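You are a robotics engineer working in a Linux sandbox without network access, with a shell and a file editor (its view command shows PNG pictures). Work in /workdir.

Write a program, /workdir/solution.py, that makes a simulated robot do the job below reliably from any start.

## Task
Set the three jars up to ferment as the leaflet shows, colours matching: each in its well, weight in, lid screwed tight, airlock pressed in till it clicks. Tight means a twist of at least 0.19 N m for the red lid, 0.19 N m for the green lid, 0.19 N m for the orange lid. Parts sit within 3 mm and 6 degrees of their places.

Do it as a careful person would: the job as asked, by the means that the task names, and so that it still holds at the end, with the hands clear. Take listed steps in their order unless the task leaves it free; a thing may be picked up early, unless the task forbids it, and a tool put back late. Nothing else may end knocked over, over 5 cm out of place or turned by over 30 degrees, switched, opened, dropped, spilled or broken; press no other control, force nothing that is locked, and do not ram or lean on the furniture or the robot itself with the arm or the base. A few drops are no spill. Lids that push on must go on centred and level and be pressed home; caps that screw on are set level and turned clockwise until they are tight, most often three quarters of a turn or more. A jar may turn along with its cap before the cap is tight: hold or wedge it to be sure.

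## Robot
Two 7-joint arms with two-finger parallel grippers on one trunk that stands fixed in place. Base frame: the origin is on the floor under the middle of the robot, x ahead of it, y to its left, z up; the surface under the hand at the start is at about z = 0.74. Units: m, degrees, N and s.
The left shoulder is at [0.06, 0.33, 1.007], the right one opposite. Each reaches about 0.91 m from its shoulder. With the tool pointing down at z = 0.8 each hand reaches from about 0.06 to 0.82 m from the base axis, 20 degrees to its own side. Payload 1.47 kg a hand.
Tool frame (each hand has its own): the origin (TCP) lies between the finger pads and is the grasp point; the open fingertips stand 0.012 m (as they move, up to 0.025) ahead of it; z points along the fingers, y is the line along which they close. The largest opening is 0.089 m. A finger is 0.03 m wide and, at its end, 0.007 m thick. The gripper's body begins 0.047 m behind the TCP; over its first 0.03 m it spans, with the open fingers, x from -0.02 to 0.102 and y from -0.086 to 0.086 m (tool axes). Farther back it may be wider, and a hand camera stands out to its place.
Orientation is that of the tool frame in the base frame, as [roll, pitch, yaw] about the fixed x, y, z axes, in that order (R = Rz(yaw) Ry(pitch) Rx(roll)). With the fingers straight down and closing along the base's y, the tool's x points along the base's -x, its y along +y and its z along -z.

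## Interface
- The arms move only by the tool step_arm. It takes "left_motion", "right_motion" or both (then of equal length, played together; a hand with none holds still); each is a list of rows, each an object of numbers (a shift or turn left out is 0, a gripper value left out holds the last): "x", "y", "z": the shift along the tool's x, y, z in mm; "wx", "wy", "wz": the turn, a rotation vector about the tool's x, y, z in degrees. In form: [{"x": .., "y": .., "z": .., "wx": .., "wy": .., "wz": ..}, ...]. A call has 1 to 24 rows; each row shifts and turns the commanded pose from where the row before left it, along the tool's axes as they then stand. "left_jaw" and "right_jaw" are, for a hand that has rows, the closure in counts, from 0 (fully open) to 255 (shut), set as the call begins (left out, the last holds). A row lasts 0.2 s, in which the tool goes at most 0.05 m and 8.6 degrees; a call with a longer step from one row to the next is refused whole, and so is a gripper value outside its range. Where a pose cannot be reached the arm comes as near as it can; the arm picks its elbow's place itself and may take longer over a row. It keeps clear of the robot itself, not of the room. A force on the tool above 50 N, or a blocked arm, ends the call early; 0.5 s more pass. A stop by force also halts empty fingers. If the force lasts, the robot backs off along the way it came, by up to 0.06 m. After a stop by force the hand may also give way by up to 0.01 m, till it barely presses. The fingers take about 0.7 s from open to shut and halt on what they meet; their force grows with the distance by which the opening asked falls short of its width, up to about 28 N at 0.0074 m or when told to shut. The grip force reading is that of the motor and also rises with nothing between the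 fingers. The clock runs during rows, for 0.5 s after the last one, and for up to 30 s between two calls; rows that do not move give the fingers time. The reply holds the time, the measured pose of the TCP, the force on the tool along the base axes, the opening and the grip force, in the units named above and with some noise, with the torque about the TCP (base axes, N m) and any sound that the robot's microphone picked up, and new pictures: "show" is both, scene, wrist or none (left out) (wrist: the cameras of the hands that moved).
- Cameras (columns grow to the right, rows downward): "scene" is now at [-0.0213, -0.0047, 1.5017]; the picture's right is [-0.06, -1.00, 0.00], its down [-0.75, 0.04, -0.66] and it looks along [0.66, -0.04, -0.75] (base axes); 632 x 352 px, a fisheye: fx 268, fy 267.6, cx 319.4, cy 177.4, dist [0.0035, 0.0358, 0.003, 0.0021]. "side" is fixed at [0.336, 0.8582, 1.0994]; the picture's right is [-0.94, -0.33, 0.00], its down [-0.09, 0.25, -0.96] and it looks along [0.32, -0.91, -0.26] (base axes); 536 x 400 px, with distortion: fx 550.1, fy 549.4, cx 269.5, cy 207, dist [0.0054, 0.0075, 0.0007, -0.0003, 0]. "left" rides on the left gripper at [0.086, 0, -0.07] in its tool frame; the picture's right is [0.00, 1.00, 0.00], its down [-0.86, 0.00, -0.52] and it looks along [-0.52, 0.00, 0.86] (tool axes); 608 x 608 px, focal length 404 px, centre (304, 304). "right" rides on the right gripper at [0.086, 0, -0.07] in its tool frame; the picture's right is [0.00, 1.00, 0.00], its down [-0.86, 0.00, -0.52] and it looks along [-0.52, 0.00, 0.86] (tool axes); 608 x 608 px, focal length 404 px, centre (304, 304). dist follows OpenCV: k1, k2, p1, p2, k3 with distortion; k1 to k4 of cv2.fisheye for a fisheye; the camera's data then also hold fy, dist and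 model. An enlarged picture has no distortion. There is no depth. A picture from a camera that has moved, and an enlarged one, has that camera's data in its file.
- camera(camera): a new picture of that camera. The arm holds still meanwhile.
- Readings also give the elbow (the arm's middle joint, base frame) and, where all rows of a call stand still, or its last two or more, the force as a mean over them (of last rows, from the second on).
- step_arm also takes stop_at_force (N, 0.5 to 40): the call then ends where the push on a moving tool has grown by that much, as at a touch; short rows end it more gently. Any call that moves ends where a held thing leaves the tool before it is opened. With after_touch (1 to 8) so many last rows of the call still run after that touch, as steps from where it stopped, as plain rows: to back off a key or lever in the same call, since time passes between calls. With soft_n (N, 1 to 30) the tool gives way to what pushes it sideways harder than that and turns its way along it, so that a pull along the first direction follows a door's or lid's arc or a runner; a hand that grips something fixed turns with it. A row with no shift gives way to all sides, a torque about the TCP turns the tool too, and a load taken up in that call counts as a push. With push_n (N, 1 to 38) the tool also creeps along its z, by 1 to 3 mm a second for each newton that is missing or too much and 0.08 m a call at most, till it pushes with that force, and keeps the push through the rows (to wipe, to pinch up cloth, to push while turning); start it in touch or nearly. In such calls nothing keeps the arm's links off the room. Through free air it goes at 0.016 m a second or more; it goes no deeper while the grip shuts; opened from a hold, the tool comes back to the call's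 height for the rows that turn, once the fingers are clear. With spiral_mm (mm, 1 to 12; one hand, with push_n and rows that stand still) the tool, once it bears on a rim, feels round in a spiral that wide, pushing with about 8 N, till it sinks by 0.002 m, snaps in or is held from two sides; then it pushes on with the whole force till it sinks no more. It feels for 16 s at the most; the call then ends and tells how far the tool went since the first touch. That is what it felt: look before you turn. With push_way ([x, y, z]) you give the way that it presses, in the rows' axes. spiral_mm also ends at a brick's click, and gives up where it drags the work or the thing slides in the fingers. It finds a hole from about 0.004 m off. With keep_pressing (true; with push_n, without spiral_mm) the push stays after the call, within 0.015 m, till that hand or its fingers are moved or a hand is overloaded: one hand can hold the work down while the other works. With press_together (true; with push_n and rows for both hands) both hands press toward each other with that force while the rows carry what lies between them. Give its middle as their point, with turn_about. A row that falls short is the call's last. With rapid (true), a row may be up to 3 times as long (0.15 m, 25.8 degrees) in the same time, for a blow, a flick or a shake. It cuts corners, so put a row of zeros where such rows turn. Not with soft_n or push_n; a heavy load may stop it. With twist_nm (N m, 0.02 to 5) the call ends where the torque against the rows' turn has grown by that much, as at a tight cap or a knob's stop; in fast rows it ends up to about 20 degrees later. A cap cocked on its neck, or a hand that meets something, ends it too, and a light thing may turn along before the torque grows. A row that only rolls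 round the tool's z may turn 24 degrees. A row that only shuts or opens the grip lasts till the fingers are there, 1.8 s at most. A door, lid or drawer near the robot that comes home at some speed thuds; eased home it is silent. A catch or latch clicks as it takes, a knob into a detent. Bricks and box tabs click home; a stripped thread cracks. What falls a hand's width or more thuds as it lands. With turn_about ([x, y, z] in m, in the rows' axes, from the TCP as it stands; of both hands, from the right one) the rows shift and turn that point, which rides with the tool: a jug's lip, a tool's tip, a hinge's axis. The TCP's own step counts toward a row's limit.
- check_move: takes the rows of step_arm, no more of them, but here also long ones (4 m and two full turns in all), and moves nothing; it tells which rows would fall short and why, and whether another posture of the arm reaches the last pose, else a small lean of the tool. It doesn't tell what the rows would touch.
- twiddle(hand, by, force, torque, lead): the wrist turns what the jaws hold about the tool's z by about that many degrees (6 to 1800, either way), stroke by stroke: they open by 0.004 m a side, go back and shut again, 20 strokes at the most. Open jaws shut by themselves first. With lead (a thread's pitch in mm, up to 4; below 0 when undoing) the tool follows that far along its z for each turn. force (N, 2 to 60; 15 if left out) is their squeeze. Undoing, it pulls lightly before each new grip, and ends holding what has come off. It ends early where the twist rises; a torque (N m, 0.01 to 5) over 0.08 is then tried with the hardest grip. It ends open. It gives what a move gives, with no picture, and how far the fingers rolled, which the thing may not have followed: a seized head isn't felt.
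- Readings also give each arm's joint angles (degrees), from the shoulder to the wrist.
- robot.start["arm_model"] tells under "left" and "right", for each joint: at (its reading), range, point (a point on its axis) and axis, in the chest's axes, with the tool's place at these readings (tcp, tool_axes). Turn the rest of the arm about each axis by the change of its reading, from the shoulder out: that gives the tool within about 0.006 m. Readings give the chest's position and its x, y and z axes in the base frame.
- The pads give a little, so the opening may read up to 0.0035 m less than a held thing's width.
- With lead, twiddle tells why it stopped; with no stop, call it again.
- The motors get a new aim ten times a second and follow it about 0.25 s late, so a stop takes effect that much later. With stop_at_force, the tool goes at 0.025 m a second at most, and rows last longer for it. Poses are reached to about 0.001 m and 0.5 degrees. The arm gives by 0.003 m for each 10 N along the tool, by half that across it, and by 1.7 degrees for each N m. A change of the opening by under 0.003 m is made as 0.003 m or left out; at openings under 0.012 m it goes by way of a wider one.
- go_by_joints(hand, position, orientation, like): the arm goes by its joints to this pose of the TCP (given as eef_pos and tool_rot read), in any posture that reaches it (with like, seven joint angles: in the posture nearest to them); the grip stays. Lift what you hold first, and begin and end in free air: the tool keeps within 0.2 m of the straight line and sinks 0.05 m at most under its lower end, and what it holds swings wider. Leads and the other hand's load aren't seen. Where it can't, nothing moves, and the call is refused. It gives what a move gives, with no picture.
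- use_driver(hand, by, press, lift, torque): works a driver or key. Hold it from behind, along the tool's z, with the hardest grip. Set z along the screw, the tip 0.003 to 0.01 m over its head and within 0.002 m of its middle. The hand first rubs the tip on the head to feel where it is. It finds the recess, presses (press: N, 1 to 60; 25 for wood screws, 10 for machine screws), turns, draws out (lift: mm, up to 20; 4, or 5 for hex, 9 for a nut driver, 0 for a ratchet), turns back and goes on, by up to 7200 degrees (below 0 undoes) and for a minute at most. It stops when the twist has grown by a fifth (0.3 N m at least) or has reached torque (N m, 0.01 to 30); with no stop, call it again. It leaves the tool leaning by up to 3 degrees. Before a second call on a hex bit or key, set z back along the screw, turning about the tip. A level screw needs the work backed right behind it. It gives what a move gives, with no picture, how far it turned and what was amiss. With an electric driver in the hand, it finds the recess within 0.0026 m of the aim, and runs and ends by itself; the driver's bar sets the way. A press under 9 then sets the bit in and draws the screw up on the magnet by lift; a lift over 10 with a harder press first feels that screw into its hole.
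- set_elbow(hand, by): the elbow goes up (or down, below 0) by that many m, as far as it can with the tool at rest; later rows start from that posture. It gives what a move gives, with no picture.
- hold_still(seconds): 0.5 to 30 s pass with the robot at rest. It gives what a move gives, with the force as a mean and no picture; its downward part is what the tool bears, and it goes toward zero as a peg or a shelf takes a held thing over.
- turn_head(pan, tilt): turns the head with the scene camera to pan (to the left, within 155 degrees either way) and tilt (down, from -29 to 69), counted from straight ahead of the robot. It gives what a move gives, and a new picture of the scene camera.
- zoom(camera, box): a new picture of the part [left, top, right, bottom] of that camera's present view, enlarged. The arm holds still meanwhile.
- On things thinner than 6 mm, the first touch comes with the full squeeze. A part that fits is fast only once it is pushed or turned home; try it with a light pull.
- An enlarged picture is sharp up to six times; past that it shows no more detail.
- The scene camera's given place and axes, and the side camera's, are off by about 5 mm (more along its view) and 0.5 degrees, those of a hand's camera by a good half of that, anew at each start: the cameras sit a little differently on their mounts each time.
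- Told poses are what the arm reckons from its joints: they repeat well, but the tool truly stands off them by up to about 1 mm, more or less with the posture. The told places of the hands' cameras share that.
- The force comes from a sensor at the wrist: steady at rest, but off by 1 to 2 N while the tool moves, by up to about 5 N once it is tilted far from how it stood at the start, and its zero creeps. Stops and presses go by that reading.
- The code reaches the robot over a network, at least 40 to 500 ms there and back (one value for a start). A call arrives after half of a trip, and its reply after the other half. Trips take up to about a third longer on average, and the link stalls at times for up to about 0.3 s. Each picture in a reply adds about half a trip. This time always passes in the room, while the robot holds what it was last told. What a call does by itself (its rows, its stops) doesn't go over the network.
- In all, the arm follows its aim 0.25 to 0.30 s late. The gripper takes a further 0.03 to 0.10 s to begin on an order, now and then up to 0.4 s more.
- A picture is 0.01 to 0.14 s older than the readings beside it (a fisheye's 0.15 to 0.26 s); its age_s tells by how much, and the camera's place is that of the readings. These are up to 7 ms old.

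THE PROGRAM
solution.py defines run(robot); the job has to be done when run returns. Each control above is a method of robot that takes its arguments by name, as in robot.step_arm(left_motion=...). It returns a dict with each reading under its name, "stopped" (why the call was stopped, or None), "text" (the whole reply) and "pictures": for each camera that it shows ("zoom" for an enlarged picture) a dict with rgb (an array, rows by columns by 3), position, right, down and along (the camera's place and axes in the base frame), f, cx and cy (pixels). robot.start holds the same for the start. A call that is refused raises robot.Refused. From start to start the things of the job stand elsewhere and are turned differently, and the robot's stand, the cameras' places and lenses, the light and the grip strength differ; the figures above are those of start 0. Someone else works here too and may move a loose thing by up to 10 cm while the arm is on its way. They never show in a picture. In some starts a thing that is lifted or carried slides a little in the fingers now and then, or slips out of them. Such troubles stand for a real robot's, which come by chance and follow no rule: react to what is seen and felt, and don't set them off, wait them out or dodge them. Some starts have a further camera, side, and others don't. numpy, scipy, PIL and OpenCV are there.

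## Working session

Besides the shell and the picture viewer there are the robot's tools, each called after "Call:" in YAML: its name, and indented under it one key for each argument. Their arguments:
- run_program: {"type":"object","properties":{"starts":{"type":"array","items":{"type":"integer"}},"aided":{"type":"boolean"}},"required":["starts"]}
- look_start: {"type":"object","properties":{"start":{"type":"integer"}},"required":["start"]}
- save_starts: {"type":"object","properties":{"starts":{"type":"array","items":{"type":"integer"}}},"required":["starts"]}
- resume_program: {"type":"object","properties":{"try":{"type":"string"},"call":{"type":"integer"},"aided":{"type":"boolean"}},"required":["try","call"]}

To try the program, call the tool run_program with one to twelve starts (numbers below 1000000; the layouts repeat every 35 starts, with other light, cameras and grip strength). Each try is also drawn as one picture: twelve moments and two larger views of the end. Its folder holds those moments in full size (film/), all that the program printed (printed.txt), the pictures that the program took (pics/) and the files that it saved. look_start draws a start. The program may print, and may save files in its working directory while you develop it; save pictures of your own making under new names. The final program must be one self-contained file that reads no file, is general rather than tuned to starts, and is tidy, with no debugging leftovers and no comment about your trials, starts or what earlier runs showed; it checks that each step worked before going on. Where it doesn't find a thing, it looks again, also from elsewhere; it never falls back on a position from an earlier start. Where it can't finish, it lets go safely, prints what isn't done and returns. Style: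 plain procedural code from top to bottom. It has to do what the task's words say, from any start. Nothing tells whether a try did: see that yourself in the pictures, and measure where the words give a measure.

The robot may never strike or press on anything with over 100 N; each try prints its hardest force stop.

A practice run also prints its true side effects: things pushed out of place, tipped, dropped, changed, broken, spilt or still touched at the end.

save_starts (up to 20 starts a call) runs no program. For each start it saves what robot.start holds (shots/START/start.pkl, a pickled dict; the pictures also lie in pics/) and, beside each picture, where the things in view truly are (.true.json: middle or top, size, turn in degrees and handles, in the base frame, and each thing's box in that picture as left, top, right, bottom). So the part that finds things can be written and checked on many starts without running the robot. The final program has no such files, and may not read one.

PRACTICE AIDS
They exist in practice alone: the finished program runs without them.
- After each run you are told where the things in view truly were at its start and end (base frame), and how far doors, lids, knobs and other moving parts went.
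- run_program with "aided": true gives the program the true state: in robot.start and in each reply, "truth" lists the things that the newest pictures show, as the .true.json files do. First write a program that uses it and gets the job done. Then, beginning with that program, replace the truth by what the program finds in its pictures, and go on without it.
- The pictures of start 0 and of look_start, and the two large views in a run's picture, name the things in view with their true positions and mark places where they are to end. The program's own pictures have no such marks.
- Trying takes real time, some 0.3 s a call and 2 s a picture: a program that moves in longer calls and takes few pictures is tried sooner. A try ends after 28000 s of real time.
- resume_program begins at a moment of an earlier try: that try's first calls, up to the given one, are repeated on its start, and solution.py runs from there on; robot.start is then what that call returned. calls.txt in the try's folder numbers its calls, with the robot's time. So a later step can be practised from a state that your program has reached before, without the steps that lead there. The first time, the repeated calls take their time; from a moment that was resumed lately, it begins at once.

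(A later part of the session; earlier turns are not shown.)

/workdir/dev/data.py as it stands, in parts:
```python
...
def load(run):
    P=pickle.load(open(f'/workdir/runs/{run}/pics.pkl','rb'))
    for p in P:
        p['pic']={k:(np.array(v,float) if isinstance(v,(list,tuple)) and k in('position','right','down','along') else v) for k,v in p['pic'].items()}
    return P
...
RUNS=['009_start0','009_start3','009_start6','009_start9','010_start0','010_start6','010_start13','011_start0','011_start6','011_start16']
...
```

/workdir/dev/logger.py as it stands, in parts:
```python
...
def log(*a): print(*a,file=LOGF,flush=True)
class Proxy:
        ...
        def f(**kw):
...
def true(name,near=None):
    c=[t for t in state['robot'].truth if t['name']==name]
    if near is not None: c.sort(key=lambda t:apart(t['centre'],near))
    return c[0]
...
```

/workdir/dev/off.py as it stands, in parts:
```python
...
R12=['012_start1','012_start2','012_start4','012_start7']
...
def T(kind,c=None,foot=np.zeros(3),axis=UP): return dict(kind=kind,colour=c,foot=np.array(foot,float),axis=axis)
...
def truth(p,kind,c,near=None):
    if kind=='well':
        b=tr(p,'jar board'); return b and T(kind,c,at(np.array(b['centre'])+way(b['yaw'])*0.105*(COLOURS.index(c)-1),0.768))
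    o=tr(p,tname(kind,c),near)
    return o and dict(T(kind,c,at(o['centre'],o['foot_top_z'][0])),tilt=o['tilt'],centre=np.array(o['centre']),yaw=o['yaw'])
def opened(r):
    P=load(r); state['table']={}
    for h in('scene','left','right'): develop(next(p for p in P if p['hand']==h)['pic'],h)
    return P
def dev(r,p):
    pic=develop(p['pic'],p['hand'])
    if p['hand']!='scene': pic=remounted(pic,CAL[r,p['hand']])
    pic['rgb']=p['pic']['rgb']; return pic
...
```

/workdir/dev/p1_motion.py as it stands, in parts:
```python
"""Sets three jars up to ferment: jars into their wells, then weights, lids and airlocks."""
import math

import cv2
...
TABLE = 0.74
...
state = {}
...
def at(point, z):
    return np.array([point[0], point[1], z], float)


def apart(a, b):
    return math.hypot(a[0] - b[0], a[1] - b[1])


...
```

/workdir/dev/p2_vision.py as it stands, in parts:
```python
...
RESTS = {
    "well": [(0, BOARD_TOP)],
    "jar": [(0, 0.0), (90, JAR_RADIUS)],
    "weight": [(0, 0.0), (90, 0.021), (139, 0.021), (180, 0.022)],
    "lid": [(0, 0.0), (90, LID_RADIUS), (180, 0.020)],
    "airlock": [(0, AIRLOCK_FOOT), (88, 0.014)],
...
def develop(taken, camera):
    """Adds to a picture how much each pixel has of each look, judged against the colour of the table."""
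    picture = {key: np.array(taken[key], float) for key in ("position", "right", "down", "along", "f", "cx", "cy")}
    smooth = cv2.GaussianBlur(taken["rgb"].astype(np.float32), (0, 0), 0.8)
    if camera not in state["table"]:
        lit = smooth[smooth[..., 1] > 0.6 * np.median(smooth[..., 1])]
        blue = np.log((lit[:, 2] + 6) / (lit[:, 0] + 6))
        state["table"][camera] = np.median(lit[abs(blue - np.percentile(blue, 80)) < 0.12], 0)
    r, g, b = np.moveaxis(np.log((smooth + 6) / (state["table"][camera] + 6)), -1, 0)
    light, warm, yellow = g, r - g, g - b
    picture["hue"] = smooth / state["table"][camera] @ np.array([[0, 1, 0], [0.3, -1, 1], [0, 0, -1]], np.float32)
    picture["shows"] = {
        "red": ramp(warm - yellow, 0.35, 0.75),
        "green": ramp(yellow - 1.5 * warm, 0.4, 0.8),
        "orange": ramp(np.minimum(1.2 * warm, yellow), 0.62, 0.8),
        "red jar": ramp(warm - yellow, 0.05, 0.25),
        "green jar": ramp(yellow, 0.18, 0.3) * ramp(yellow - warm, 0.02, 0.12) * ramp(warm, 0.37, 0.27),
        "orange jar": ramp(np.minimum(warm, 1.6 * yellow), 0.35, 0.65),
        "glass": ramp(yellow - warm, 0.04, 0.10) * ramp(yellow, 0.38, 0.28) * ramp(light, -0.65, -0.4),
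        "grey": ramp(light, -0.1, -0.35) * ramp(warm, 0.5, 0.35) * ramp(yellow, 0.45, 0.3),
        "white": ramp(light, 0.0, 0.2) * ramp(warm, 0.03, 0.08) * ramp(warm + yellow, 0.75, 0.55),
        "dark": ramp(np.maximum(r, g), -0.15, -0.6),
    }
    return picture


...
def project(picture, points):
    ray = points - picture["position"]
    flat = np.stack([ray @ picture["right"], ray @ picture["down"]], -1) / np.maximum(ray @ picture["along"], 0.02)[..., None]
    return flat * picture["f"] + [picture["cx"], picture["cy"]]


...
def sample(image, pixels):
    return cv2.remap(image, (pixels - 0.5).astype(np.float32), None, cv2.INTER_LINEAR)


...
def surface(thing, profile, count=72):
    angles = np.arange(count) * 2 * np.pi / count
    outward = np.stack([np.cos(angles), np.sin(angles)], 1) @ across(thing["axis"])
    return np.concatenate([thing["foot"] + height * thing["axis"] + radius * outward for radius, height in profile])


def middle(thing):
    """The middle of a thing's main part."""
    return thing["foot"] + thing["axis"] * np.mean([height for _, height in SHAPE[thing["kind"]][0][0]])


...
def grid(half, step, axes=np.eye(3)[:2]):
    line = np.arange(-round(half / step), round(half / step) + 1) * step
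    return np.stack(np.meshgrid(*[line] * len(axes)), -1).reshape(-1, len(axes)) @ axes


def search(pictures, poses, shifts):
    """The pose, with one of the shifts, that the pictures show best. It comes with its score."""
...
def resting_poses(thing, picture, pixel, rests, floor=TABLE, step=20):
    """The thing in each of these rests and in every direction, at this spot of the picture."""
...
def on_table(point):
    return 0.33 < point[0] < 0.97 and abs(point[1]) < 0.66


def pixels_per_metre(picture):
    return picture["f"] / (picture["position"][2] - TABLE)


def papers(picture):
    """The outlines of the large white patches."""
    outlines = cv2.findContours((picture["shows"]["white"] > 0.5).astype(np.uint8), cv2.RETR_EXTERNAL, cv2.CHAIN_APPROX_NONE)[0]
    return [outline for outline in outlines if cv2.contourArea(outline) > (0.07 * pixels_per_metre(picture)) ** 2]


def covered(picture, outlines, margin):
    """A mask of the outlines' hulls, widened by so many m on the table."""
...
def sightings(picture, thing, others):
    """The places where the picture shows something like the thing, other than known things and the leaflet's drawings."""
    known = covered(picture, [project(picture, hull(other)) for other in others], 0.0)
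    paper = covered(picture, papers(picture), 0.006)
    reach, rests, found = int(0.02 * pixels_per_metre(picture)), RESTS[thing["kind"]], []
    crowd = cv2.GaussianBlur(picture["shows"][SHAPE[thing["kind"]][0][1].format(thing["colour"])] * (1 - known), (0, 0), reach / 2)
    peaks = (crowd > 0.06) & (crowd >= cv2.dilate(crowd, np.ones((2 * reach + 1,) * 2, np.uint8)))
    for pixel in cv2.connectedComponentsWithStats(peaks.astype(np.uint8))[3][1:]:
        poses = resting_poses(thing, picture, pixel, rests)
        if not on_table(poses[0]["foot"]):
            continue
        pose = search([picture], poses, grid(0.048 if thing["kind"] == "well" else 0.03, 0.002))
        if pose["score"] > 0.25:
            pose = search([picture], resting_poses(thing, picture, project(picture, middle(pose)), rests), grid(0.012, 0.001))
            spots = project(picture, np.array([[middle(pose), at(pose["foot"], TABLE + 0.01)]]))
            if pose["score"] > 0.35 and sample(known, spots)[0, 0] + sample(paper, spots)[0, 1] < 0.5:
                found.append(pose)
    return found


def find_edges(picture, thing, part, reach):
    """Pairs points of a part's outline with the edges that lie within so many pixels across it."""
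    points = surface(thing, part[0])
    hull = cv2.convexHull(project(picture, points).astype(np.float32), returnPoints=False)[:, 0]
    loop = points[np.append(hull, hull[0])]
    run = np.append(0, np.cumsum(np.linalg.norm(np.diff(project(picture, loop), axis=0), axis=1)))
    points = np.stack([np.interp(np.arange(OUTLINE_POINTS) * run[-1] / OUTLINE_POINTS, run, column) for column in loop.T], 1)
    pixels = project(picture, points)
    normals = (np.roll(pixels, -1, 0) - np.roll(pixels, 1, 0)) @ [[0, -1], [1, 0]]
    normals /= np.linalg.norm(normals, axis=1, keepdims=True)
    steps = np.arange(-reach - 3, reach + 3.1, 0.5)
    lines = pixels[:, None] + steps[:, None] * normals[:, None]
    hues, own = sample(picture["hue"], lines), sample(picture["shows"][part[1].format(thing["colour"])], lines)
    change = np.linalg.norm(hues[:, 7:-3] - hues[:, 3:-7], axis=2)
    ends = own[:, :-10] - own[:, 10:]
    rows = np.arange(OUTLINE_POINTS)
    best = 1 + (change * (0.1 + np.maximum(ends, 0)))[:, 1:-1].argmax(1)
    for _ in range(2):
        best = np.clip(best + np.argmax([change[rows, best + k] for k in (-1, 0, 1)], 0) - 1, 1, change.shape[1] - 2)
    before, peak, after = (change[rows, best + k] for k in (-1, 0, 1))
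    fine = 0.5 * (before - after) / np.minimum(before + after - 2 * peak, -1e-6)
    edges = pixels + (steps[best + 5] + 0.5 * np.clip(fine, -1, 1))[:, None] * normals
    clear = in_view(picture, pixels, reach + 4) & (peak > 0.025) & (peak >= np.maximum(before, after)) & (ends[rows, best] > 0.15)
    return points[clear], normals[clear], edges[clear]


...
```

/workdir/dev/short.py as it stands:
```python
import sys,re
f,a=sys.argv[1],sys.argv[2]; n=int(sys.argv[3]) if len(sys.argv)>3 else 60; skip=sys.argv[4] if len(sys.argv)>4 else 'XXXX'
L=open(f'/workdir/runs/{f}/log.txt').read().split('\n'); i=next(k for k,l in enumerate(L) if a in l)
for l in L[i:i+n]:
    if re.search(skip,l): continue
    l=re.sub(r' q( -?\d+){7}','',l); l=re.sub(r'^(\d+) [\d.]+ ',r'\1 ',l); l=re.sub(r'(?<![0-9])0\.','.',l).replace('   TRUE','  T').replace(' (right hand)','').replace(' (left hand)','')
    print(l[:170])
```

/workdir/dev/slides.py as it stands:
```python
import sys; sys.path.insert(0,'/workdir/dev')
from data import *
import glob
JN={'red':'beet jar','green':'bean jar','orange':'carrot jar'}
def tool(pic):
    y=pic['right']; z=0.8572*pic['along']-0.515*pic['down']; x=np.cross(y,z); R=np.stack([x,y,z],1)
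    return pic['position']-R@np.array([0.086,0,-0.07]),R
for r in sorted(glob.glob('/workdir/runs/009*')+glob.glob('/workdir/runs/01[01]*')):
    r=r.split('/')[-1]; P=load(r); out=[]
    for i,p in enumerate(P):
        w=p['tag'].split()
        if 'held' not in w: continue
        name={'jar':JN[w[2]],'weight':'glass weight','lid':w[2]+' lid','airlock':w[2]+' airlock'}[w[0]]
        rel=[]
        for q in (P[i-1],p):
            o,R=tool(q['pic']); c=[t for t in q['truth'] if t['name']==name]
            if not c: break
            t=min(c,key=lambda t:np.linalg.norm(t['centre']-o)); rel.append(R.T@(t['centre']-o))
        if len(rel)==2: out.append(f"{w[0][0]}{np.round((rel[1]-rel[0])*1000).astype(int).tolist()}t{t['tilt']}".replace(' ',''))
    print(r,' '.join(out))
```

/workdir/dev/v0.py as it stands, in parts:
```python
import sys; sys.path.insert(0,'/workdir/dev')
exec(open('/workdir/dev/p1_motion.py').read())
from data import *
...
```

```bash
cd /workdir/dev; cat e8.py; ls ../runs; ls ../runs/012* | head -30
```

```text
JN={'red':'beet jar','green':'bean jar','orange':'carrot jar'}
def snap(h,tag):
    r=call('camera',camera=h); 
    if 'lid t' not in tag: PICS.append(dict(tag=tag,hand=h,pic=r['pictures'][h],truth=r['truth'],n=state['robot'].n)); log('SNAP',len(PICS)-1,tag)
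def head(tag,box):
    r=call('zoom',camera='scene',box=box); PICS.append(dict(tag=tag,hand='scene',pic=r['pictures']['zoom'],truth=r['truth'],n=state['robot'].n)); log('SNAP',len(PICS)-1,tag)
def C(name,near=None): return np.array(true(name,near)['centre'])
def well(c):
    b=true('jar board'); return np.array(b['centre'])+way(b['yaw'])*WELL_PITCH*(COLOURS.index(c)-1)
def work():
    for h in ('right','left'): swing_to(h,parking(h),bearing(h,parking(h)),0.0)
    call('turn_head',pan=0,tilt=48)
    head('head',[180,40,460,320]); head('headL',[170,90,350,270]); head('headR',[290,90,470,270])
    ALL=state['robot'].truth
    for h in ('right','left'):
        c=at(well('green'),0.97)+[-0.075,0.03*SIDE[h],0]; a=bearing(h,c)
        move(h,c+[0.0,0.12*SIDE[h],0],a,15); snap(h,'spin')
        for sp in (-120,0,120):
            move(h,c,a+sp,0,turn=8.4); snap(h,'spin')
        move(h,c,a,0,turn=8.4)
        if h=='right': park(h)
    h='left'
    for c in ('orange','green','red'):
        j=C(JN[c]); w=well(c); t=max(15,least_lean(h,at(j,0.90)),least_lean(h,at(w,0.94)))
        travel(h,at(j,0.895),bearing(h,j),t,0.92,gap=FULL_GAP); snap(h,'jar '+c)
        j=C(JN[c]); move(h,at(j,0.895)); lower(h,0.83,TCP,6,step=0.01); snap(h,'jar low '+c)
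        set_gap(h,0); travel(h,at(w,0.865),bearing(h,w),t,0.95,step=0.03); snap(h,'jar held '+c)
        lower(h,0.83,TCP,4); set_gap(h,FULL_GAP); lift(h,0.91); snap(h,'jar set '+c); logtruth('jar')
    ws=sorted([np.array(t['centre']) for t in ALL if 'weight' in t['name']],key=lambda p:-p[1])
    tip=fingertip(KNOB_WIDTH)
    for c,w in zip(('red','orange','green'),ws):
        h='left' if c=='red' else 'right'
        if c=='orange': park('left')
        j=C(JN[c]); t=least_lean(h,at(j,0.905),limit=0.638)
        if not in_reach(h,at(w,0.80),bearing(h,w),t,0.64): log('skip weight'); continue
        travel(h,at(w,0.80),bearing(h,w),t,0.87,tip,gap=0.04); snap(h,'weight')
        w=C('glass weight',w); move(h,at(w,0.775),point=tip); lower(h,0.757,tip,5); snap(h,'weight low')
        set_gap(h,0); a=bearing(h,j)
        travel(h,at(j,0.885)-0.04*way(a),a,t,0.885,tip); snap(h,'weight held '+c)
        move(h,at(j,0.878),point=tip); snap(h,'weight over '+c)
        lower(h,0.8362,tip,3); set_gap(h,0.019); lift(h,0.88,tip,step=0.015); snap(h,'weight set '+c); logtruth('weight',JN[c])
    park('left'); h='right'; tip=fingertip(0.06)
    for c in ('orange','green','red'):
        s=C(c+' lid'); j=C(JN[c]); t=least_lean(h,at(j,0.90),45,limit=0.638); pt=tip-attitude(0,t).T@UP*(0.003+0.015*math.sin(math.radians(t)))
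        travel(h,at(s,0.79),bearing(h,s),t,0.88,pt,gap=FULL_GAP); snap(h,'lid '+c)
        s=C(c+' lid'); move(h,at(s,0.77),point=pt); lower(h,0.74,pt,6); snap(h,'lid low '+c); set_gap(h,0)
        a=bearing(h,j)
        travel(h,at(j,0.885)-0.04*way(a),a,t,0.885,pt); snap(h,'lid held '+c)
        j=C(JN[c]); move(h,at(j,0.863),a+45,point=pt); snap(h,'lid over '+c)
        lower(h,0.845,pt,3,step=0.002); snap(h,'lid on '+c); logtruth('weight',JN[c],c+' lid')
        for dx,dy in ((1,0),(0,1),(-1,0),(0,-1),(1,1),(-1,1),(-1,-1),(1,-1)):
            if place_of(h,pt)[2]<0.8525: break
            move(h,at(j,0.859),point=pt); move(h,at(j+0.0012*np.array([dx,dy,0]),0.859),point=pt); lower(h,0.845,pt,3,step=0.002)
        j=place_of(h,pt); z=0.849; tight=False
        for k in range(9):
            d=0.002 if k<1 else 0.0045
            move(h,at(j,z-d),point=pt,step=0.003,free=False); z-=0.001
            r=move(h,at(j,z-d),a-45,point=pt,turn=7,free=False,twist_nm=0.1)
            snap(h,'lid turn '+c); logtruth(JN[c],c+' lid')
            if r['stopped']: break
            move(h,at(j,z),point=pt,free=False)
            set_gap(h,0.074); move(h,at(j,z),a+45,point=pt,turn=8.4); set_gap(h,0)
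        set_gap(h,0.074); move(h,at(j,z),a+20,point=pt,turn=8.4); set_gap(h,0)
        move(h,at(j,z-0.0045),point=pt,step=0.003,free=False)
        for i in range(12):
            move(h,at(j,z-0.0045),state[h]['heading']-4,point=pt,turn=2,free=False); call('hold_still',seconds=0.5)
            log('   torque',reading(h,'wrist_torque'),reading(h,'contact_force'))
            if reading(h,'wrist_torque')[2]>0.29: break
        snap(h,'lid tight '+c); logtruth(JN[c],c+' lid')
        move(h,at(j,z),state[h]['heading']+0.5,point=pt,free=False)
        set_gap(h,FULL_GAP); lift(h,0.92); snap(h,'lid set '+c); logtruth('weight',JN[c],c+' lid')
    head('labels',[270,125,370,205])
    for c in ('red','green','orange'):
        s=C(c+' airlock'); j=C(JN[c]); t=max(20,least_lean(h,at(j,0.96)))
        travel(h,at(s,0.89),bearing(h,s),t,0.97,gap=0.055); snap(h,'airlock '+c)
        s=C(c+' airlock'); move(h,at(s,0.87)); lower(h,0.825,TCP,5,step=0.01); snap(h,'airlock low '+c); set_gap(h,0)
        lift(h,0.86,step=0.008); a=bearing(h,j)
        travel(h,at(j,0.955)-0.03*way(a),a,t,0.955); snap(h,'airlock held '+c)
        j=C(c+' lid'); move(h,at(j,0.945)); snap(h,'airlock over '+c)
        lower(h,0.92,TCP,3,step=0.002); snap(h,'airlock touch '+c); logtruth(c+' ')
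        for f in range(14):
            move(h,place_of(h)-0.0015*UP,free=False)
            if reading(h,'contact_force')[2]>45: break
            if 'click' in state['reading']['text']: break
        snap(h,'airlock in '+c); logtruth(c+' '); set_gap(h,0.055); lift(h,0.98); snap(h,'airlock set '+c); logtruth('weight',JN[c],c+' ')
    park(h); head('end',[270,115,370,205]); logtruth('')
def run(robot):
    state['robot']=Proxy(robot); state['reading']=robot.start
    try: work()
    finally: pickle.dump(PICS,open('pics.pkl','wb'))
002_start0
003_start0
004_start0
005_start0
006_start0
007_start0
008_start0
008_start11
008_start3
009_start0
009_start3
009_start6
009_start9
010_start0
010_start13
010_start6
011_start0
011_start16
011_start6
012_start1
012_start2
012_start4
012_start7
../runs/012_start1:
calls.txt
film
film.png
log.txt
pics
pics.pkl
printed.txt
solution.py

../runs/012_start2:
calls.txt
film
film.png
log.txt
pics
pics.pkl
printed.txt
solution.py

../runs/012_start4:
calls.txt
film
film.png
log.txt
pics
pics.pkl
printed.txt
solution.py
```

View /workdir/start0/pics/000_scene.png

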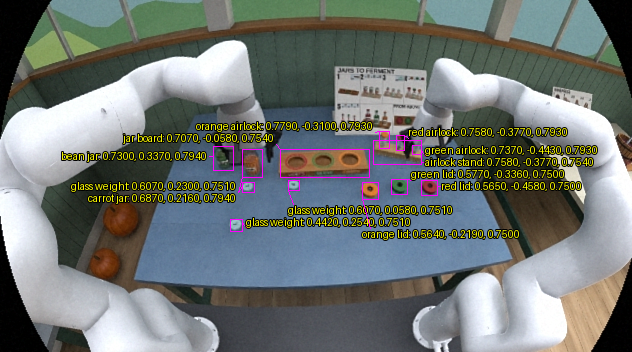

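```bash
cd /workdir/dev; cat data.py; cat > t16.py <<'E'
from off import *
import json,glob
ims=[]
for r in RUNS[:4]+RUNS[6:7]+RUNS[9:]+R12:
    P=opened(r); p=[p for p in P if p['tag']=='headR'][0]; pic=dev(r,p)
    t=truth(p,'airlock','orange')
    if t is None: print(r,'no truth'); continue
    th=T('airlock','orange')
    F=sightings(pic,th,[])
    good=[f for f in F if apart(f['foot'],t['foot'])<0.03]
    px=project(pic,middle(t))
    s=search([pic],resting_poses(th,pic,px,RESTS['airlock'][:1]),grid(0.03,0.002))
    paper=covered(pic,papers(pic),0.006)
    s2=search([pic],resting_poses(th,pic,px,RESTS['airlock']),grid(0.03,0.002))
    print(r,len(good),round(s['score'],2),s['foot']-t['foot'],'any',round(s2['score'],2),s2['axis'],'paper',sample(paper,project(pic,np.array([[at(s['foot'],TABLE+0.01)]]))))
    if not good:
        im=pic['rgb'].copy(); im[...,2]=np.where(paper>0.5,0,im[...,2]); ims.append(im)
print(len(ims))
cv2.imwrite('m.png',cv2.cvtColor(np.hstack([cv2.resize(i,(500,500)) for i in ims[:3]]),cv2.COLOR_RGB2BGR))
E
python3 t16.py
```

```text
import pickle,numpy as np,cv2
def load(run):
    P=pickle.load(open(f'/workdir/runs/{run}/pics.pkl','rb'))
    for p in P:
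        p['pic']={k:(np.array(v,float) if isinstance(v,(list,tuple)) and k in('position','right','down','along') else v) for k,v in p['pic'].items()}
    return P
def sheet(ims,cols,size,names=None,out='/workdir/dev/m.png'):
    T=[]
    for i,im in enumerate(ims):
        k=size/max(im.shape[:2]); im=cv2.resize(np.ascontiguousarray(im[...,::-1]),None,fx=k,fy=k,interpolation=cv2.INTER_AREA if k<1 else cv2.INTER_CUBIC)
        c=np.zeros((size,size,3),np.uint8); c[:im.shape[0],:im.shape[1]]=im[:size,:size]
        if names: cv2.putText(c,str(names[i]),(4,14),0,0.45,(0,255,255),1)
        T.append(c)
    while len(T)%cols: T.append(np.zeros((size,size,3),np.uint8))
    cv2.imwrite(out,np.vstack([np.hstack(T[i:i+cols]) for i in range(0,len(T),cols)]))
JN={'red':'beet jar','green':'bean jar','orange':'carrot jar'}
def tool(pic):
    y=pic['right']; z=0.8572*pic['along']-0.515*pic['down']; x=np.cross(y,z); R=np.stack([x,y,z],1)
    return pic['position']-R@np.array([0.086,0,-0.07]),R
RUNS=['009_start0','009_start3','009_start6','009_start9','010_start0','010_start6','010_start13','011_start0','011_start6','011_start16']
def tr(p,name,near=None):
    c=[t for t in p['truth'] if t['name']==name]
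    if not c: return None
    if near is not None: c.sort(key=lambda t:np.hypot(*(np.array(t['centre'])-near)[:2]))
    return c[0]
009_start0 0 0.51 [ 0.008 -0.006  0.   ] any 0.55 [-0.7656  0.6424  0.0349] paper [[0.]]
009_start3 1 0.65 [-0.    -0.006  0.   ] any 0.65 [0. 0. 1.] paper [[0.]]
009_start6 1 0.68 [0.004 0.008 0.   ] any 0.68 [0. 0. 1.] paper [[0.]]
009_start9 0 0.52 [-0.008  0.002  0.   ] any 0.57 [-0.9391  0.3418  0.0349] paper [[0.]]
010_start13 1 0.51 [-0.     -0.0039  0.    ] any 0.51 [0. 0. 1.] paper [[0.]]
011_start16 1 0.68 [0.002  0.0079 0.    ] any 0.68 [0. 0. 1.] paper [[0.]]
012_start1 1 0.56 [0.004 0.004 0.   ] any 0.56 [0. 0. 1.] paper [[0.]]
012_start2 1 0.65 [-0.006  0.006  0.   ] any 0.65 [0. 0. 1.] paper [[0.]]
012_start4 0 0.58 [ 0.004 -0.004  0.   ] any 0.59 [-0.7656  0.6424  0.0349] paper [[0.]]
012_start7 1 0.62 [-0.018  0.006  0.   ] any 0.62 [0. 0. 1.] paper [[0.]]
3
```

```bash
cd /workdir/dev; python3 - <<'E'
s=open('p2_vision.py').read()
old=s[s.index("    for pixel in cv2.connectedComponentsWithStats(peaks"):s.index("def find_edges")]
new='''    for pixel, rest in itertools.product(cv2.connectedComponentsWithStats(peaks.astype(np.uint8))[3][1:], RESTS[thing["kind"]]):
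        poses = resting_poses(thing, picture, pixel, [rest])
        if not on_table(poses[0]["foot"]):
            continue
        pose = search([picture], poses, grid(0.048 if thing["kind"] == "well" else 0.03, 0.002))
        if pose["score"] > 0.25:
            pose = search([picture], resting_poses(thing, picture, project(picture, middle(pose)), [rest]), grid(0.012, 0.001))
            spots = project(picture, np.array([[middle(pose), at(pose["foot"], TABLE + 0.01)]]))
            if pose["score"] > 0.35 and sample(known, spots)[0, 0] + sample(paper, spots)[0, 1] < 0.5:
                found.append(pose)
    return found


'''
s=s.replace(old,new).replace('''    reach, rests, found = int(0.02 * pixels_per_metre(picture)), RESTS[thing["kind"]], []''','''    reach, found = int(0.02 * pixels_per_metre(picture)), []''')
open('p2_vision.py','w').write(s)
s=open('p1_motion.py').read().replace("import math\n","import itertools\nimport math\n",1)
open('p1_motion.py','w').write(s)
E
cat > t17.py <<'E'
from off import *
def tones(pic,h):
    smooth=cv2.GaussianBlur(pic['rgb'].astype(np.float32),(0,0),0.8)
    r,g,b=np.moveaxis(np.log((smooth+6)/(state['table'][h]+6)),-1,0); return np.dstack([g,r-g,g-b])
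for r in RUNS[:4]+RUNS[6:7]+RUNS[9:]+R12:
    P=opened(r)
    for h,tag in (('scene','headR'),('left','spin'),('right','spin')):
        p=[p for p in P if p['tag']==tag and p['hand']==h][0]; pic=dev(r,p); w=truth(p,'well','orange'); t=tones(pic,h)
        def ring(rad,z): return sample(t,project(pic,surface(dict(w,foot=at(w['foot'],z)),[(rad,0)]))[None])[0]
        wood=ring(0.048,0.768); o=ring(0.0395,0.768)
        print(r,h[0],'wood',np.percentile(wood[:,1:],[50,90],axis=0).ravel().round(2),'ring',np.percentile(o[:,1:],[10,50],axis=0).ravel().round(2)) if h!='scene' else None
E
python3 t17.py; python3 t8.py headL,headR
```

```text
009_start0 l wood [0.   0.   0.5  0.53] ring [0. 0. 0. 0.]
009_start0 r wood [0.48 0.5  0.5  0.57] ring [0.67 0.72 0.69 0.8 ]
009_start3 l wood [0.   0.   0.5  0.51] ring [0. 0. 0. 0.]
009_start3 r wood [0.5  0.53 0.51 0.58] ring [0.69 0.79 0.71 0.84]
009_start6 l wood [0.   0.   0.5  0.53] ring [0. 0. 0. 0.]
009_start6 r wood [0.5  0.56 0.51 0.61] ring [0.68 0.83 0.7  0.89]
009_start9 l wood [0.   0.   0.48 0.51] ring [0. 0. 0. 0.]
009_start9 r wood [0.46 0.49 0.48 0.56] ring [0.65 0.7  0.67 0.79]
010_start13 l wood [0.   0.   0.47 0.51] ring [0. 0. 0. 0.]
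010_start13 r wood [0.44 0.47 0.46 0.54] ring [0.61 0.66 0.64 0.73]
011_start16 l wood [0.   0.   0.49 0.53] ring [0. 0. 0. 0.]
011_start16 r wood [0.49 0.55 0.5  0.6 ] ring [0.68 0.83 0.69 0.88]
012_start1 l wood [0.   0.   0.49 0.53] ring [0. 0. 0. 0.]
012_start1 r wood [0.48 0.49 0.5  0.55] ring [0.66 0.7  0.68 0.75]
012_start2 l wood [0.   0.   0.49 0.52] ring [0. 0. 0. 0.]
012_start2 r wood [0.48 0.54 0.5  0.58] ring [0.66 0.81 0.68 0.84]
012_start4 l wood [0.   0.   0.49 0.53] ring [0. 0. 0. 0.]
012_start4 r wood [0.48 0.5  0.49 0.54] ring [0.66 0.73 0.68 0.77]
012_start7 l wood [0.   0.   0.5  0.51] ring [0. 0. 0. 0.]
012_start7 r wood [0.48 0.51 0.49 0.55] ring [0.67 0.74 0.69 0.8 ]
009_start0 jar red close 0.61 0.53 [ 0.5356 -0.4795  0.7715] [0.5   0.866 0.   ]
009_start0 airlock orange close 0.52 0.44 [ 0.9954 -0.6191  0.754 ] [-0.1735  0.9842  0.0349]
009_start9 jar red close 0.67 0.58 [ 0.4059 -0.3514  0.74  ] [0. 0. 1.]
009_start9 jar orange close 0.59 0.51 [ 0.498  -0.2093  0.74  ] [0. 0. 1.]
009_start9 airlock red close 0.61 0.51 [ 0.8848 -0.4275  0.754 ] [-0.9391  0.3418  0.0349]
010_start13 jar red close 0.6 0.54 [ 0.5299 -0.442   0.7715] [0.5   0.866 0.   ]
010_start13 airlock orange close 0.51 0.43 [ 0.9701 -0.4803  0.754 ] [-0.1735  0.9842  0.0349]
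011_start16 jar red close 0.6 0.55 [ 0.4869 -0.343   0.74  ] [0. 0. 1.]
012_start2 lid red close 0.81 0.73 [ 0.5304 -0.4112  0.77  ] [ 0.766  -0.6428  0.    ]
012_start7 lid red close 0.79 0.72 [ 0.5266 -0.4293  0.77  ] [ 0.766  -0.6428  0.    ]
100.02227592468262
('well', 'red') score 0.69..0.80 false max 0.00 err [ 1.5  1.2 -0. ] [14.8  8.   0. ]
('well', 'green') score 0.63..0.76 false max 0.00 err [1.  1.3 0. ] [15.2  7.9  0. ]
('well', 'orange') score 0.62..0.70 false max 0.00 err [ 0.7  1.3 -0. ] [14.4  8.   0. ]
('jar', 'red') score 0.60..0.72 false max 0.59 err [2.8 1.6 0. ] [20.8  9.5  0. ]
('jar', 'green') score 0.67..0.78 false max 0.56 err [ 3.5  2.3 -0. ] [18.1 10.6  0. ]
('jar', 'orange') score 0.59..0.70 false max 0.54 err [2.5 1.3 0. ] [15.8  8.9  0. ]
('weight', None) score 0.87..0.92 false max 0.41 err [ 1.7  1.8 -0. ] [12.3  7.9  0. ]
('lid', 'red') score 0.79..0.84 false max 0.73 err [ 0.4  1.6 -0. ] [11.8  8.7  0. ]
('lid', 'green') score 0.85..0.89 false max 0.70 err [0.4 1.7 0. ] [11.5  8.3  0. ]
('lid', 'orange') score 0.68..0.77 false max 0.43 err [1.1 1.4 0. ] [10.5  8.5  0. ]
('airlock', 'red') score 0.61..0.77 false max 0.51 err [0.1 1.  0. ] [16.   8.6  0. ]
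('airlock', 'green') score 0.60..0.77 false max 0.50 err [0.2 1.3 0. ] [15.4 10.7  0. ]
('airlock', 'orange') score 0.51..0.69 false max 0.49 err [-0.5  1.3  0. ] [17.6  8.   0. ]
```

```bash
cd /workdir; sed -i 's/"orange": ramp(np.minimum(1.2 \* warm, yellow), 0.62, 0.8),/"orange": ramp(np.minimum(warm, yellow + 0.05), 0.53, 0.66),/' dev/p2_vision.py; python3 - <<'E'
import json,glob
for s in range(0,20):
    J=[]
    for f in glob.glob(f'/workdir/shots/{s}/pics/*.true.json'):
        k=json.load(open(f)); J+=k if isinstance(k,list) else k['things']
    D={t['name']:t for t in J}
    if s==0:
        for n,t in D.items(): print(n,{k:v for k,v in t.items() if k not in('name','box')})
    print(s,[(n[:7],D[n]['centre'][:2],D[n]['yaw']) for n in D if n in('jar board','airlock stand') or 'leaf' in n])
E
grep -h "TRUE jar board" runs/*/log.txt | sort | uniq -c | head -30; grep -c "left the tool" runs/*/log.txt
```

```text
jar board {'centre': [0.707, -0.058, 0.754], 'size': [0.34, 0.11, 0.028], 'yaw': -89.0, 'tilt': 0, 'foot_top_z': [0.74, 0.768]}
beet jar {'centre': [0.832, 0.262, 0.794], 'size': [0.063, 0.063, 0.108], 'yaw': -63.0, 'tilt': 0, 'foot_top_z': [0.74, 0.848]}
glass weight {'centre': [0.607, 0.058, 0.751], 'size': [0.042, 0.042, 0.022], 'yaw': -79.0, 'tilt': 0, 'foot_top_z': [0.74, 0.762]}
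bean jar {'centre': [0.73, 0.337, 0.794], 'size': [0.063, 0.063, 0.108], 'yaw': -79.0, 'tilt': 0, 'foot_top_z': [0.74, 0.848]}
carrot jar {'centre': [0.687, 0.216, 0.794], 'size': [0.063, 0.063, 0.108], 'yaw': -112.0, 'tilt': 0, 'foot_top_z': [0.74, 0.848]}
red lid {'centre': [0.565, -0.458, 0.75], 'size': [0.06, 0.06, 0.02], 'yaw': -86.0, 'tilt': 0, 'foot_top_z': [0.74, 0.76]}
red airlock {'centre': [0.758, -0.377, 0.793], 'size': [0.033, 0.033, 0.083], 'yaw': -107.0, 'tilt': 0, 'foot_top_z': [0.752, 0.835]}
green lid {'centre': [0.577, -0.336, 0.75], 'size': [0.06, 0.06, 0.02], 'yaw': -72.0, 'tilt': 0, 'foot_top_z': [0.74, 0.76]}
green airlock {'centre': [0.737, -0.443, 0.793], 'size': [0.033, 0.033, 0.083], 'yaw': -107.0, 'tilt': 0, 'foot_top_z': [0.752, 0.835]}
orange lid {'centre': [0.564, -0.219, 0.75], 'size': [0.06, 0.06, 0.02], 'yaw': -87.0, 'tilt': 0, 'foot_top_z': [0.74, 0.76]}
orange airlock {'centre': [0.779, -0.31, 0.793], 'size': [0.033, 0.033, 0.083], 'yaw': -107.0, 'tilt': 0, 'foot_top_z': [0.752, 0.835]}
airlock stand {'centre': [0.758, -0.377, 0.754], 'size': [0.2, 0.055, 0.028], 'yaw': -107.0, 'tilt': 0, 'foot_top_z': [0.74, 0.768]}
0 [('jar boa', [0.707, -0.058], -89.0), ('airlock', [0.758, -0.377], -107.0)]
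1 [('jar boa', [0.685, -0.045], -86.0)]
2 [('jar boa', [0.72, -0.053], -88.0), ('airlock', [0.711, -0.396], -96.0), ('leaflet', [0.942, -0.207], -79.0)]
3 [('jar boa', [0.685, -0.05], -90.0), ('airlock', [0.734, -0.34], -96.0)]
4 [('jar boa', [0.685, -0.05], -90.0), ('airlock', [0.704, -0.353], -97.0)]
5 [('jar boa', [0.685, -0.05], -90.0)]
6 [('jar boa', [0.723, -0.047], -84.0)]
7 [('jar boa', [0.685, -0.05], -90.0)]
8 [('jar boa', [0.701, -0.048], -89.0), ('airlock', [0.694, -0.401], -100.0)]
9 [('jar boa', [0.726, -0.051], -91.0)]
10 [('jar boa', [0.722, -0.059], -90.0), ('airlock', [0.732, -0.362], -69.0), ('leaflet', [0.923, -0.184], -95.0)]
11 [('jar boa', [0.685, -0.05], -90.0)]
12 [('jar boa', [0.685, -0.05], -90.0)]
13 [('jar boa', [0.698, -0.043], -87.0), ('airlock', [0.716, -0.398], -104.0)]
14 [('jar boa', [0.705, -0.047], -87.0), ('airlock', [0.725, -0.341], -83.0)]
15 [('jar boa', [0.721, -0.048], -90.0), ('airlock', [0.741, -0.402], -99.0)]
16 [('jar boa', [0.674, -0.042], -88.0)]
17 [('jar boa', [0.727, -0.062], -88.0)]
18 [('jar boa', [0.695, -0.047], -87.0), ('airlock', [0.725, -0.382], -100.0)]
19 [('jar boa', [0.71, -0.043], -95.0), ('airlock', [0.714, -0.36], -97.0)]
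      3    TRUE jar board [0.674, -0.042, 0.754] -88.0 0 [0.74, 0.768]
      1    TRUE jar board [0.685, -0.044, 0.754] -86.0 0 [0.74, 0.768]
      3    TRUE jar board [0.685, -0.045, 0.754] -86.0 0 [0.74, 0.768]
      1    TRUE jar board [0.685, -0.049, 0.754] -90.0 0 [0.74, 0.768]
     10    TRUE jar board [0.685, -0.05, 0.754] -90.0 0 [0.74, 0.768]
      3    TRUE jar board [0.698, -0.043, 0.754] -87.0 0 [0.74, 0.768]
      8    TRUE jar board [0.707, -0.058, 0.754] -89.0 0 [0.74, 0.768]
      1    TRUE jar board [0.708, -0.056, 0.754] -89.0 0 [0.74, 0.768]
      1    TRUE jar board [0.719, -0.053, 0.754] -88.0 0 [0.74, 0.768]
      3    TRUE jar board [0.72, -0.053, 0.754] -88.0 0 [0.74, 0.768]
      9    TRUE jar board [0.723, -0.047, 0.754] -84.0 0 [0.74, 0.768]
      1    TRUE jar board [0.724, -0.046, 0.754] -84.0 0 [0.74, 0.768]
      3    TRUE jar board [0.726, -0.051, 0.754] -91.0 0 [0.74, 0.768]
runs/009_start0/log.txt:0
runs/009_start3/log.txt:0
runs/009_start6/log.txt:0
runs/009_start9/log.txt:0
runs/010_start0/log.txt:1
runs/010_start13/log.txt:0
runs/010_start6/log.txt:0
runs/011_start0/log.txt:0
runs/011_start16/log.txt:1
runs/011_start6/log.txt:0
runs/012_start1/log.txt:0
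runs/012_start2/log.txt:0
runs/012_start4/log.txt:0
runs/012_start7/log.txt:0
```

```bash
cd /workdir; python3 - <<'E'
import cv2,numpy as np,glob
fs=['start0/pics/000_side.png']+sorted(glob.glob('runs/012_start1/film/*'))[-1:]
print(fs, sorted(glob.glob('runs/012_start1/film/*')))
import pickle
P=pickle.load(open('runs/012_start1/pics.pkl','rb'))
a=[p for p in P if p['tag']=='head'][0]['pic']['rgb'][...,::-1]
b=cv2.imread(fs[0])
print(a.shape,b.shape)
cv2.imwrite('dev/m.png',np.hstack([cv2.resize(a,(700,700)),cv2.resize(b,(938,700))]))
E
```

```text
['start0/pics/000_side.png', 'runs/012_start1/film/11_433s.png'] ['runs/012_start1/film/00_0s.png', 'runs/012_start1/film/01_37s.png', 'runs/012_start1/film/02_76s.png', 'runs/012_start1/film/03_104s.png', 'runs/012_start1/film/04_151s.png', 'runs/012_start1/film/05_196s.png', 'runs/012_start1/film/06_248s.png', 'runs/012_start1/film/07_302s.png', 'runs/012_start1/film/08_352s.png', 'runs/012_start1/film/09_376s.png', 'runs/012_start1/film/10_420s.png', 'runs/012_start1/film/11_433s.png']
(632, 632, 3) (400, 536, 3)
```

View /workdir/dev/m.png

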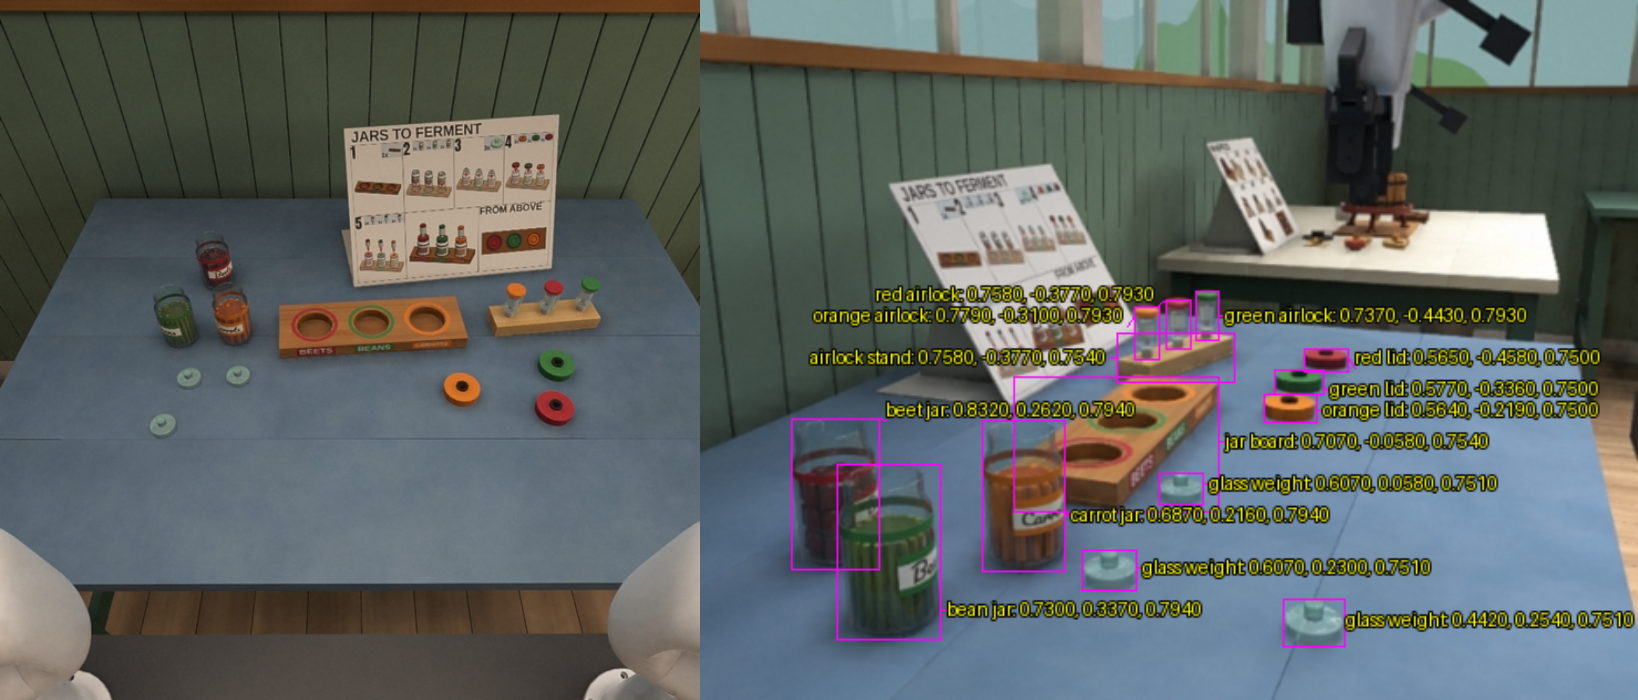

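```bash
cd /workdir; python3 - <<'E'
import json,glob,pickle
Z=set()
for s in range(0,20):
    J=[]
    for f in glob.glob(f'/workdir/shots/{s}/pics/*.true.json'):
        k=json.load(open(f)); J+=k if isinstance(k,list) else k['things']
    for t in J:
        if t['name']=='jar board': Z.add(tuple(t['foot_top_z']))
        if 'leaf' in t['name']: print(s,t['centre'],t['size'],t['tilt'],t['foot_top_z'])
print(Z)
st=pickle.load(open('shots/0/start.pkl','rb'))
print([ (j['range']) for j in st['arm_model']['left']['joints']] if 'joints' in st['arm_model']['left'] else st['arm_model']['left'].keys())
E
cd dev; python3 slides.py 2>&1 | tail -22; python3 short.py 012_start1 "lid turn green" 200 'SNAP|bean jar' | sed -n '28,60p'
```

```text
2 [0.942, -0.207, 0.873] [0.42, 0.193, 0.265] 0 [0.74, 1.005]
2 [0.942, -0.207, 0.873] [0.42, 0.193, 0.265] 0 [0.74, 1.005]
2 [0.942, -0.207, 0.873] [0.42, 0.193, 0.265] 0 [0.74, 1.005]
2 [0.942, -0.207, 0.873] [0.42, 0.193, 0.265] 0 [0.74, 1.005]
10 [0.923, -0.184, 0.873] [0.42, 0.193, 0.265] 0 [0.74, 1.005]
10 [0.923, -0.184, 0.873] [0.42, 0.193, 0.265] 0 [0.74, 1.005]
10 [0.923, -0.184, 0.873] [0.42, 0.193, 0.265] 0 [0.74, 1.005]
10 [0.923, -0.184, 0.873] [0.42, 0.193, 0.265] 0 [0.74, 1.005]
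{(0.74, 0.768)}
dict_keys(['at', 'range', 'point', 'axis', 'slides', 'tcp', 'tool_axes'])
009_start0 j[0,-1,0]t0 j[-2,-1,0]t0 j[-2,-1,1]t0 w[-1,1,1]t0 w[-1,0,0]t0 l[0,1,0]t0
009_start3 j[0,1,1]t0 j[0,0,0]t0 j[0,0,-1]t0 w[0,0,1]t0 w[0,1,0]t1
009_start6 j[0,0,-1]t0 j[0,1,1]t1 j[1,0,0]t0 w[0,-1,0]t0 w[0,0,-1]t0 w[0,0,0]t0 l[0,1,-1]t0
009_start9 j[0,-1,-1]t0 j[-2,15,15]t3 j[0,-1,1]t0 w[0,0,0]t1 w[-1,0,0]t0 l[1,0,1]t0
010_start0 j[-1,-1,0]t0 j[-3,-1,7]t2
010_start13 j[0,-1,1]t0 j[0,0,0]t0 j[0,0,1]t0 w[0,1,0]t0 w[0,1,0]t0 l[-1,1,0]t0 l[0,0,0]t0
010_start6 j[0,-1,0]t0 j[0,0,0]t0 j[0,0,0]t0 w[0,0,0]t0 w[0,1,0]t0 w[0,1,0]t0 l[0,0,0]t0 l[1,0,0]t1
011_start0 j[-1,0,0]t0 j[-1,-1,0]t0 j[-1,-2,1]t0 w[-23,19,127]t0 w[-1,-1,0]t0 l[-1,0,0]t0 l[-1,0,0]t0 l[-1,0,0]t0 a[0,0,0]t1 a[0,0,-1]t1 a[0,0,-1]t0
011_start16 j[-1,-1,0]t0 j[0,-1,1]t0 j[0,0,0]t0
011_start6 j[0,-2,0]t1 j[0,-1,0]t0 j[1,-1,0]t0 w[0,0,0]t1 w[0,1,0]t0 w[0,0,0]t0 l[-1,1,1]t0 l[1,0,0]t0 l[0,0,0]t0 a[0,0,0]t1 a[1,1,-1]t0 a[1,0,0]t0Traceback (most recent call last):
  File "/workdir/dev/short.py", line 3, in <module>
    L=open(f'/workdir/runs/{f}/log.txt').read().split('\n'); i=next(k for k,l in enumerate(L) if a in l)
                                                               ~~~~^^^^^^^^^^^^^^^^^^^^^^^^^^^^^^^^^^^^^
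StopIteration
```

```bash
cd /workdir/dev; cat slides.py; cat t13.py | head -50; python3 - <<'E'
import pickle
st=pickle.load(open('/workdir/shots/0/start.pkl','rb')); print(st['arm_model']['left']['range'],st['arm_model']['right']['range'])
E
grep -n "torque" ../runs/011_start6/log.txt | head -24; ls ../runs/011_start6
```

```text
import sys; sys.path.insert(0,'/workdir/dev')
from data import *
import glob
JN={'red':'beet jar','green':'bean jar','orange':'carrot jar'}
def tool(pic):
    y=pic['right']; z=0.8572*pic['along']-0.515*pic['down']; x=np.cross(y,z); R=np.stack([x,y,z],1)
    return pic['position']-R@np.array([0.086,0,-0.07]),R
for r in sorted(glob.glob('/workdir/runs/009*')+glob.glob('/workdir/runs/01[01]*')):
    r=r.split('/')[-1]; P=load(r); out=[]
    for i,p in enumerate(P):
        w=p['tag'].split()
        if 'held' not in w: continue
        name={'jar':JN[w[2]],'weight':'glass weight','lid':w[2]+' lid','airlock':w[2]+' airlock'}[w[0]]
        rel=[]
        for q in (P[i-1],p):
            o,R=tool(q['pic']); c=[t for t in q['truth'] if t['name']==name]
            if not c: break
            t=min(c,key=lambda t:np.linalg.norm(t['centre']-o)); rel.append(R.T@(t['centre']-o))
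        if len(rel)==2: out.append(f"{w[0][0]}{np.round((rel[1]-rel[0])*1000).astype(int).tolist()}t{t['tilt']}".replace(' ',''))
    print(r,' '.join(out))
from off import *
S=collections.defaultdict(list); ims=[];n=[]; rng=np.random.default_rng(1)
for r in R12:
    P=opened(r)
    for i,p in enumerate(P):
        w=p['tag'].split()
        if w[0]!='top' or w[1] not in('well','weighted') or p['pic']['position'][2]>1.005: continue
        c=w[-1]; pic=dev(r,p); t=truth(p,'jar',c)
        e=dict(t,kind='mouth',foot=at(t['foot'],0.748)+[*rng.uniform(-.005,.005,2),0])
        f=search([pic],[e],grid(0.03,0.001)); g=fit(pic,f); h=fit(pic,f,np.eye(3)[:2])
        ring=search([pic],[truth(p,'well',c)],grid(0.03,0.001)); ring=fit(pic,ring)
        wt=fit(pic,search([pic],[T('weight',c,at(t['foot'],0.818))],grid(0.02,0.001)))
        print(r,p['tag'],'%.3f'%pic['position'][2],'score %.2f'%f['score'],((f['foot']-t['foot'])*1000).round(1)[:2],'sup %.2f'%g['support'],((g['foot']-t['foot'])*1000).round(1),'%.2f'%h['support'],((h['foot']-t['foot'])*1000).round(1)[:2],'ring %.2f %.2f'%(ring['score'],ring['support']),'wt %.2f %.2f'%(wt['score'],wt['support']),((wt['foot']-at(h['foot'],0.818))*1000).round(1) if wt['support']>.5 else '')
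        if pic['position'][2]<0.99: ims.append(draw(pic,[g])[:400,100:500]); n.append(r+p['tag'])
sheet(ims[:16],4,400,n)
[[-175.0, 175.0], [-116.0, 118.0], [-175.0, 175.0], [-3.0, 181.0], [-175.0, 175.0], [-95.0, 178.0], [-175.0, 175.0]] [[-175.0, 175.0], [-116.0, 118.0], [-175.0, 175.0], [-3.0, 181.0], [-175.0, 175.0], [-95.0, 178.0], [-175.0, 175.0]]
202:166 249.2 r 0.7341 -0.1513 0.8683 | -180.0 -0.1 -15.0 F -0.9 -0.6 1.0 T -0.03 0.01 -0.06 g 0.0601 q 7 55 16 50 -14 75 35 stopped in row 13 (right hand): the torque grew by the amount asked; the commanded pose is now the measured one
211:   torque [0.07 0.02 0.1 ] [-1.6 -0.3  5.3]
214:   torque [ 0.04 -0.05  0.11] [-2.   0.   5.4]
217:   torque [0.06 0.07 0.1 ] [-1.8 -0.7  5.5]
220:   torque [-0.01  0.    0.15] [-1.8 -0.7  5.7]
223:   torque [-0.08  0.02  0.16] [-1.5 -0.5  5.7]
226:   torque [-0.1   0.01  0.11] [-2.   0.   5.5]
229:   torque [-0.06  0.07  0.13] [0.  0.3 6.3]
232:   torque [-0.05  0.07  0.16] [-0.6 -0.3  5.4]
235:   torque [0.01 0.02 0.17] [-1.8 -0.4  5.4]
238:   torque [-0.05  0.06  0.08] [-0.5 -0.5  5. ]
241:   torque [-0.14 -0.01  0.21] [-2.2 -0.4  5.9]
244:   torque [0.03 0.06 0.15] [-1.5  0.8  5.5]
308:244 355.5 r 0.7192 -0.045 0.8688 | -179.5 -7.1 -8.2 F 1.2 -1.5 1.0 T 0.15 -0.03 -0.04 g 0.0601 q 17 53 13 55 -15 66 38 stopped in row 13 (right hand): the torque grew by the amount asked; the commanded pose is now the measured one
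317:   torque [0.03 0.03 0.16] [-3.3 -2.4  6.9]
320:   torque [0.   0.07 0.19] [-3.5 -2.3  6.6]
323:   torque [-0.08 -0.05  0.25] [-3.1 -1.7  7. ]
326:   torque [-0.04  0.09  0.19] [-3.5 -2.3  6.7]
329:   torque [-0.01 -0.08  0.17] [-3.2 -2.3  6.1]
332:   torque [-0.1  -0.02  0.19] [-3.5 -1.8  6.3]
335:   torque [ 0.01 -0.03  0.11] [-3.1 -1.4  6.3]
338:   torque [-0.03 -0.04  0.17] [-2.4 -1.   6.4]
341:   torque [-0.02 -0.05  0.2 ] [-2.4 -0.9  5.7]
344:   torque [-0.13 -0.12  0.17] [-1.4 -1.1  5.9]
calls.txt
film
film.png
log.txt
pics
pics.pkl
printed.txt
solution.py
```

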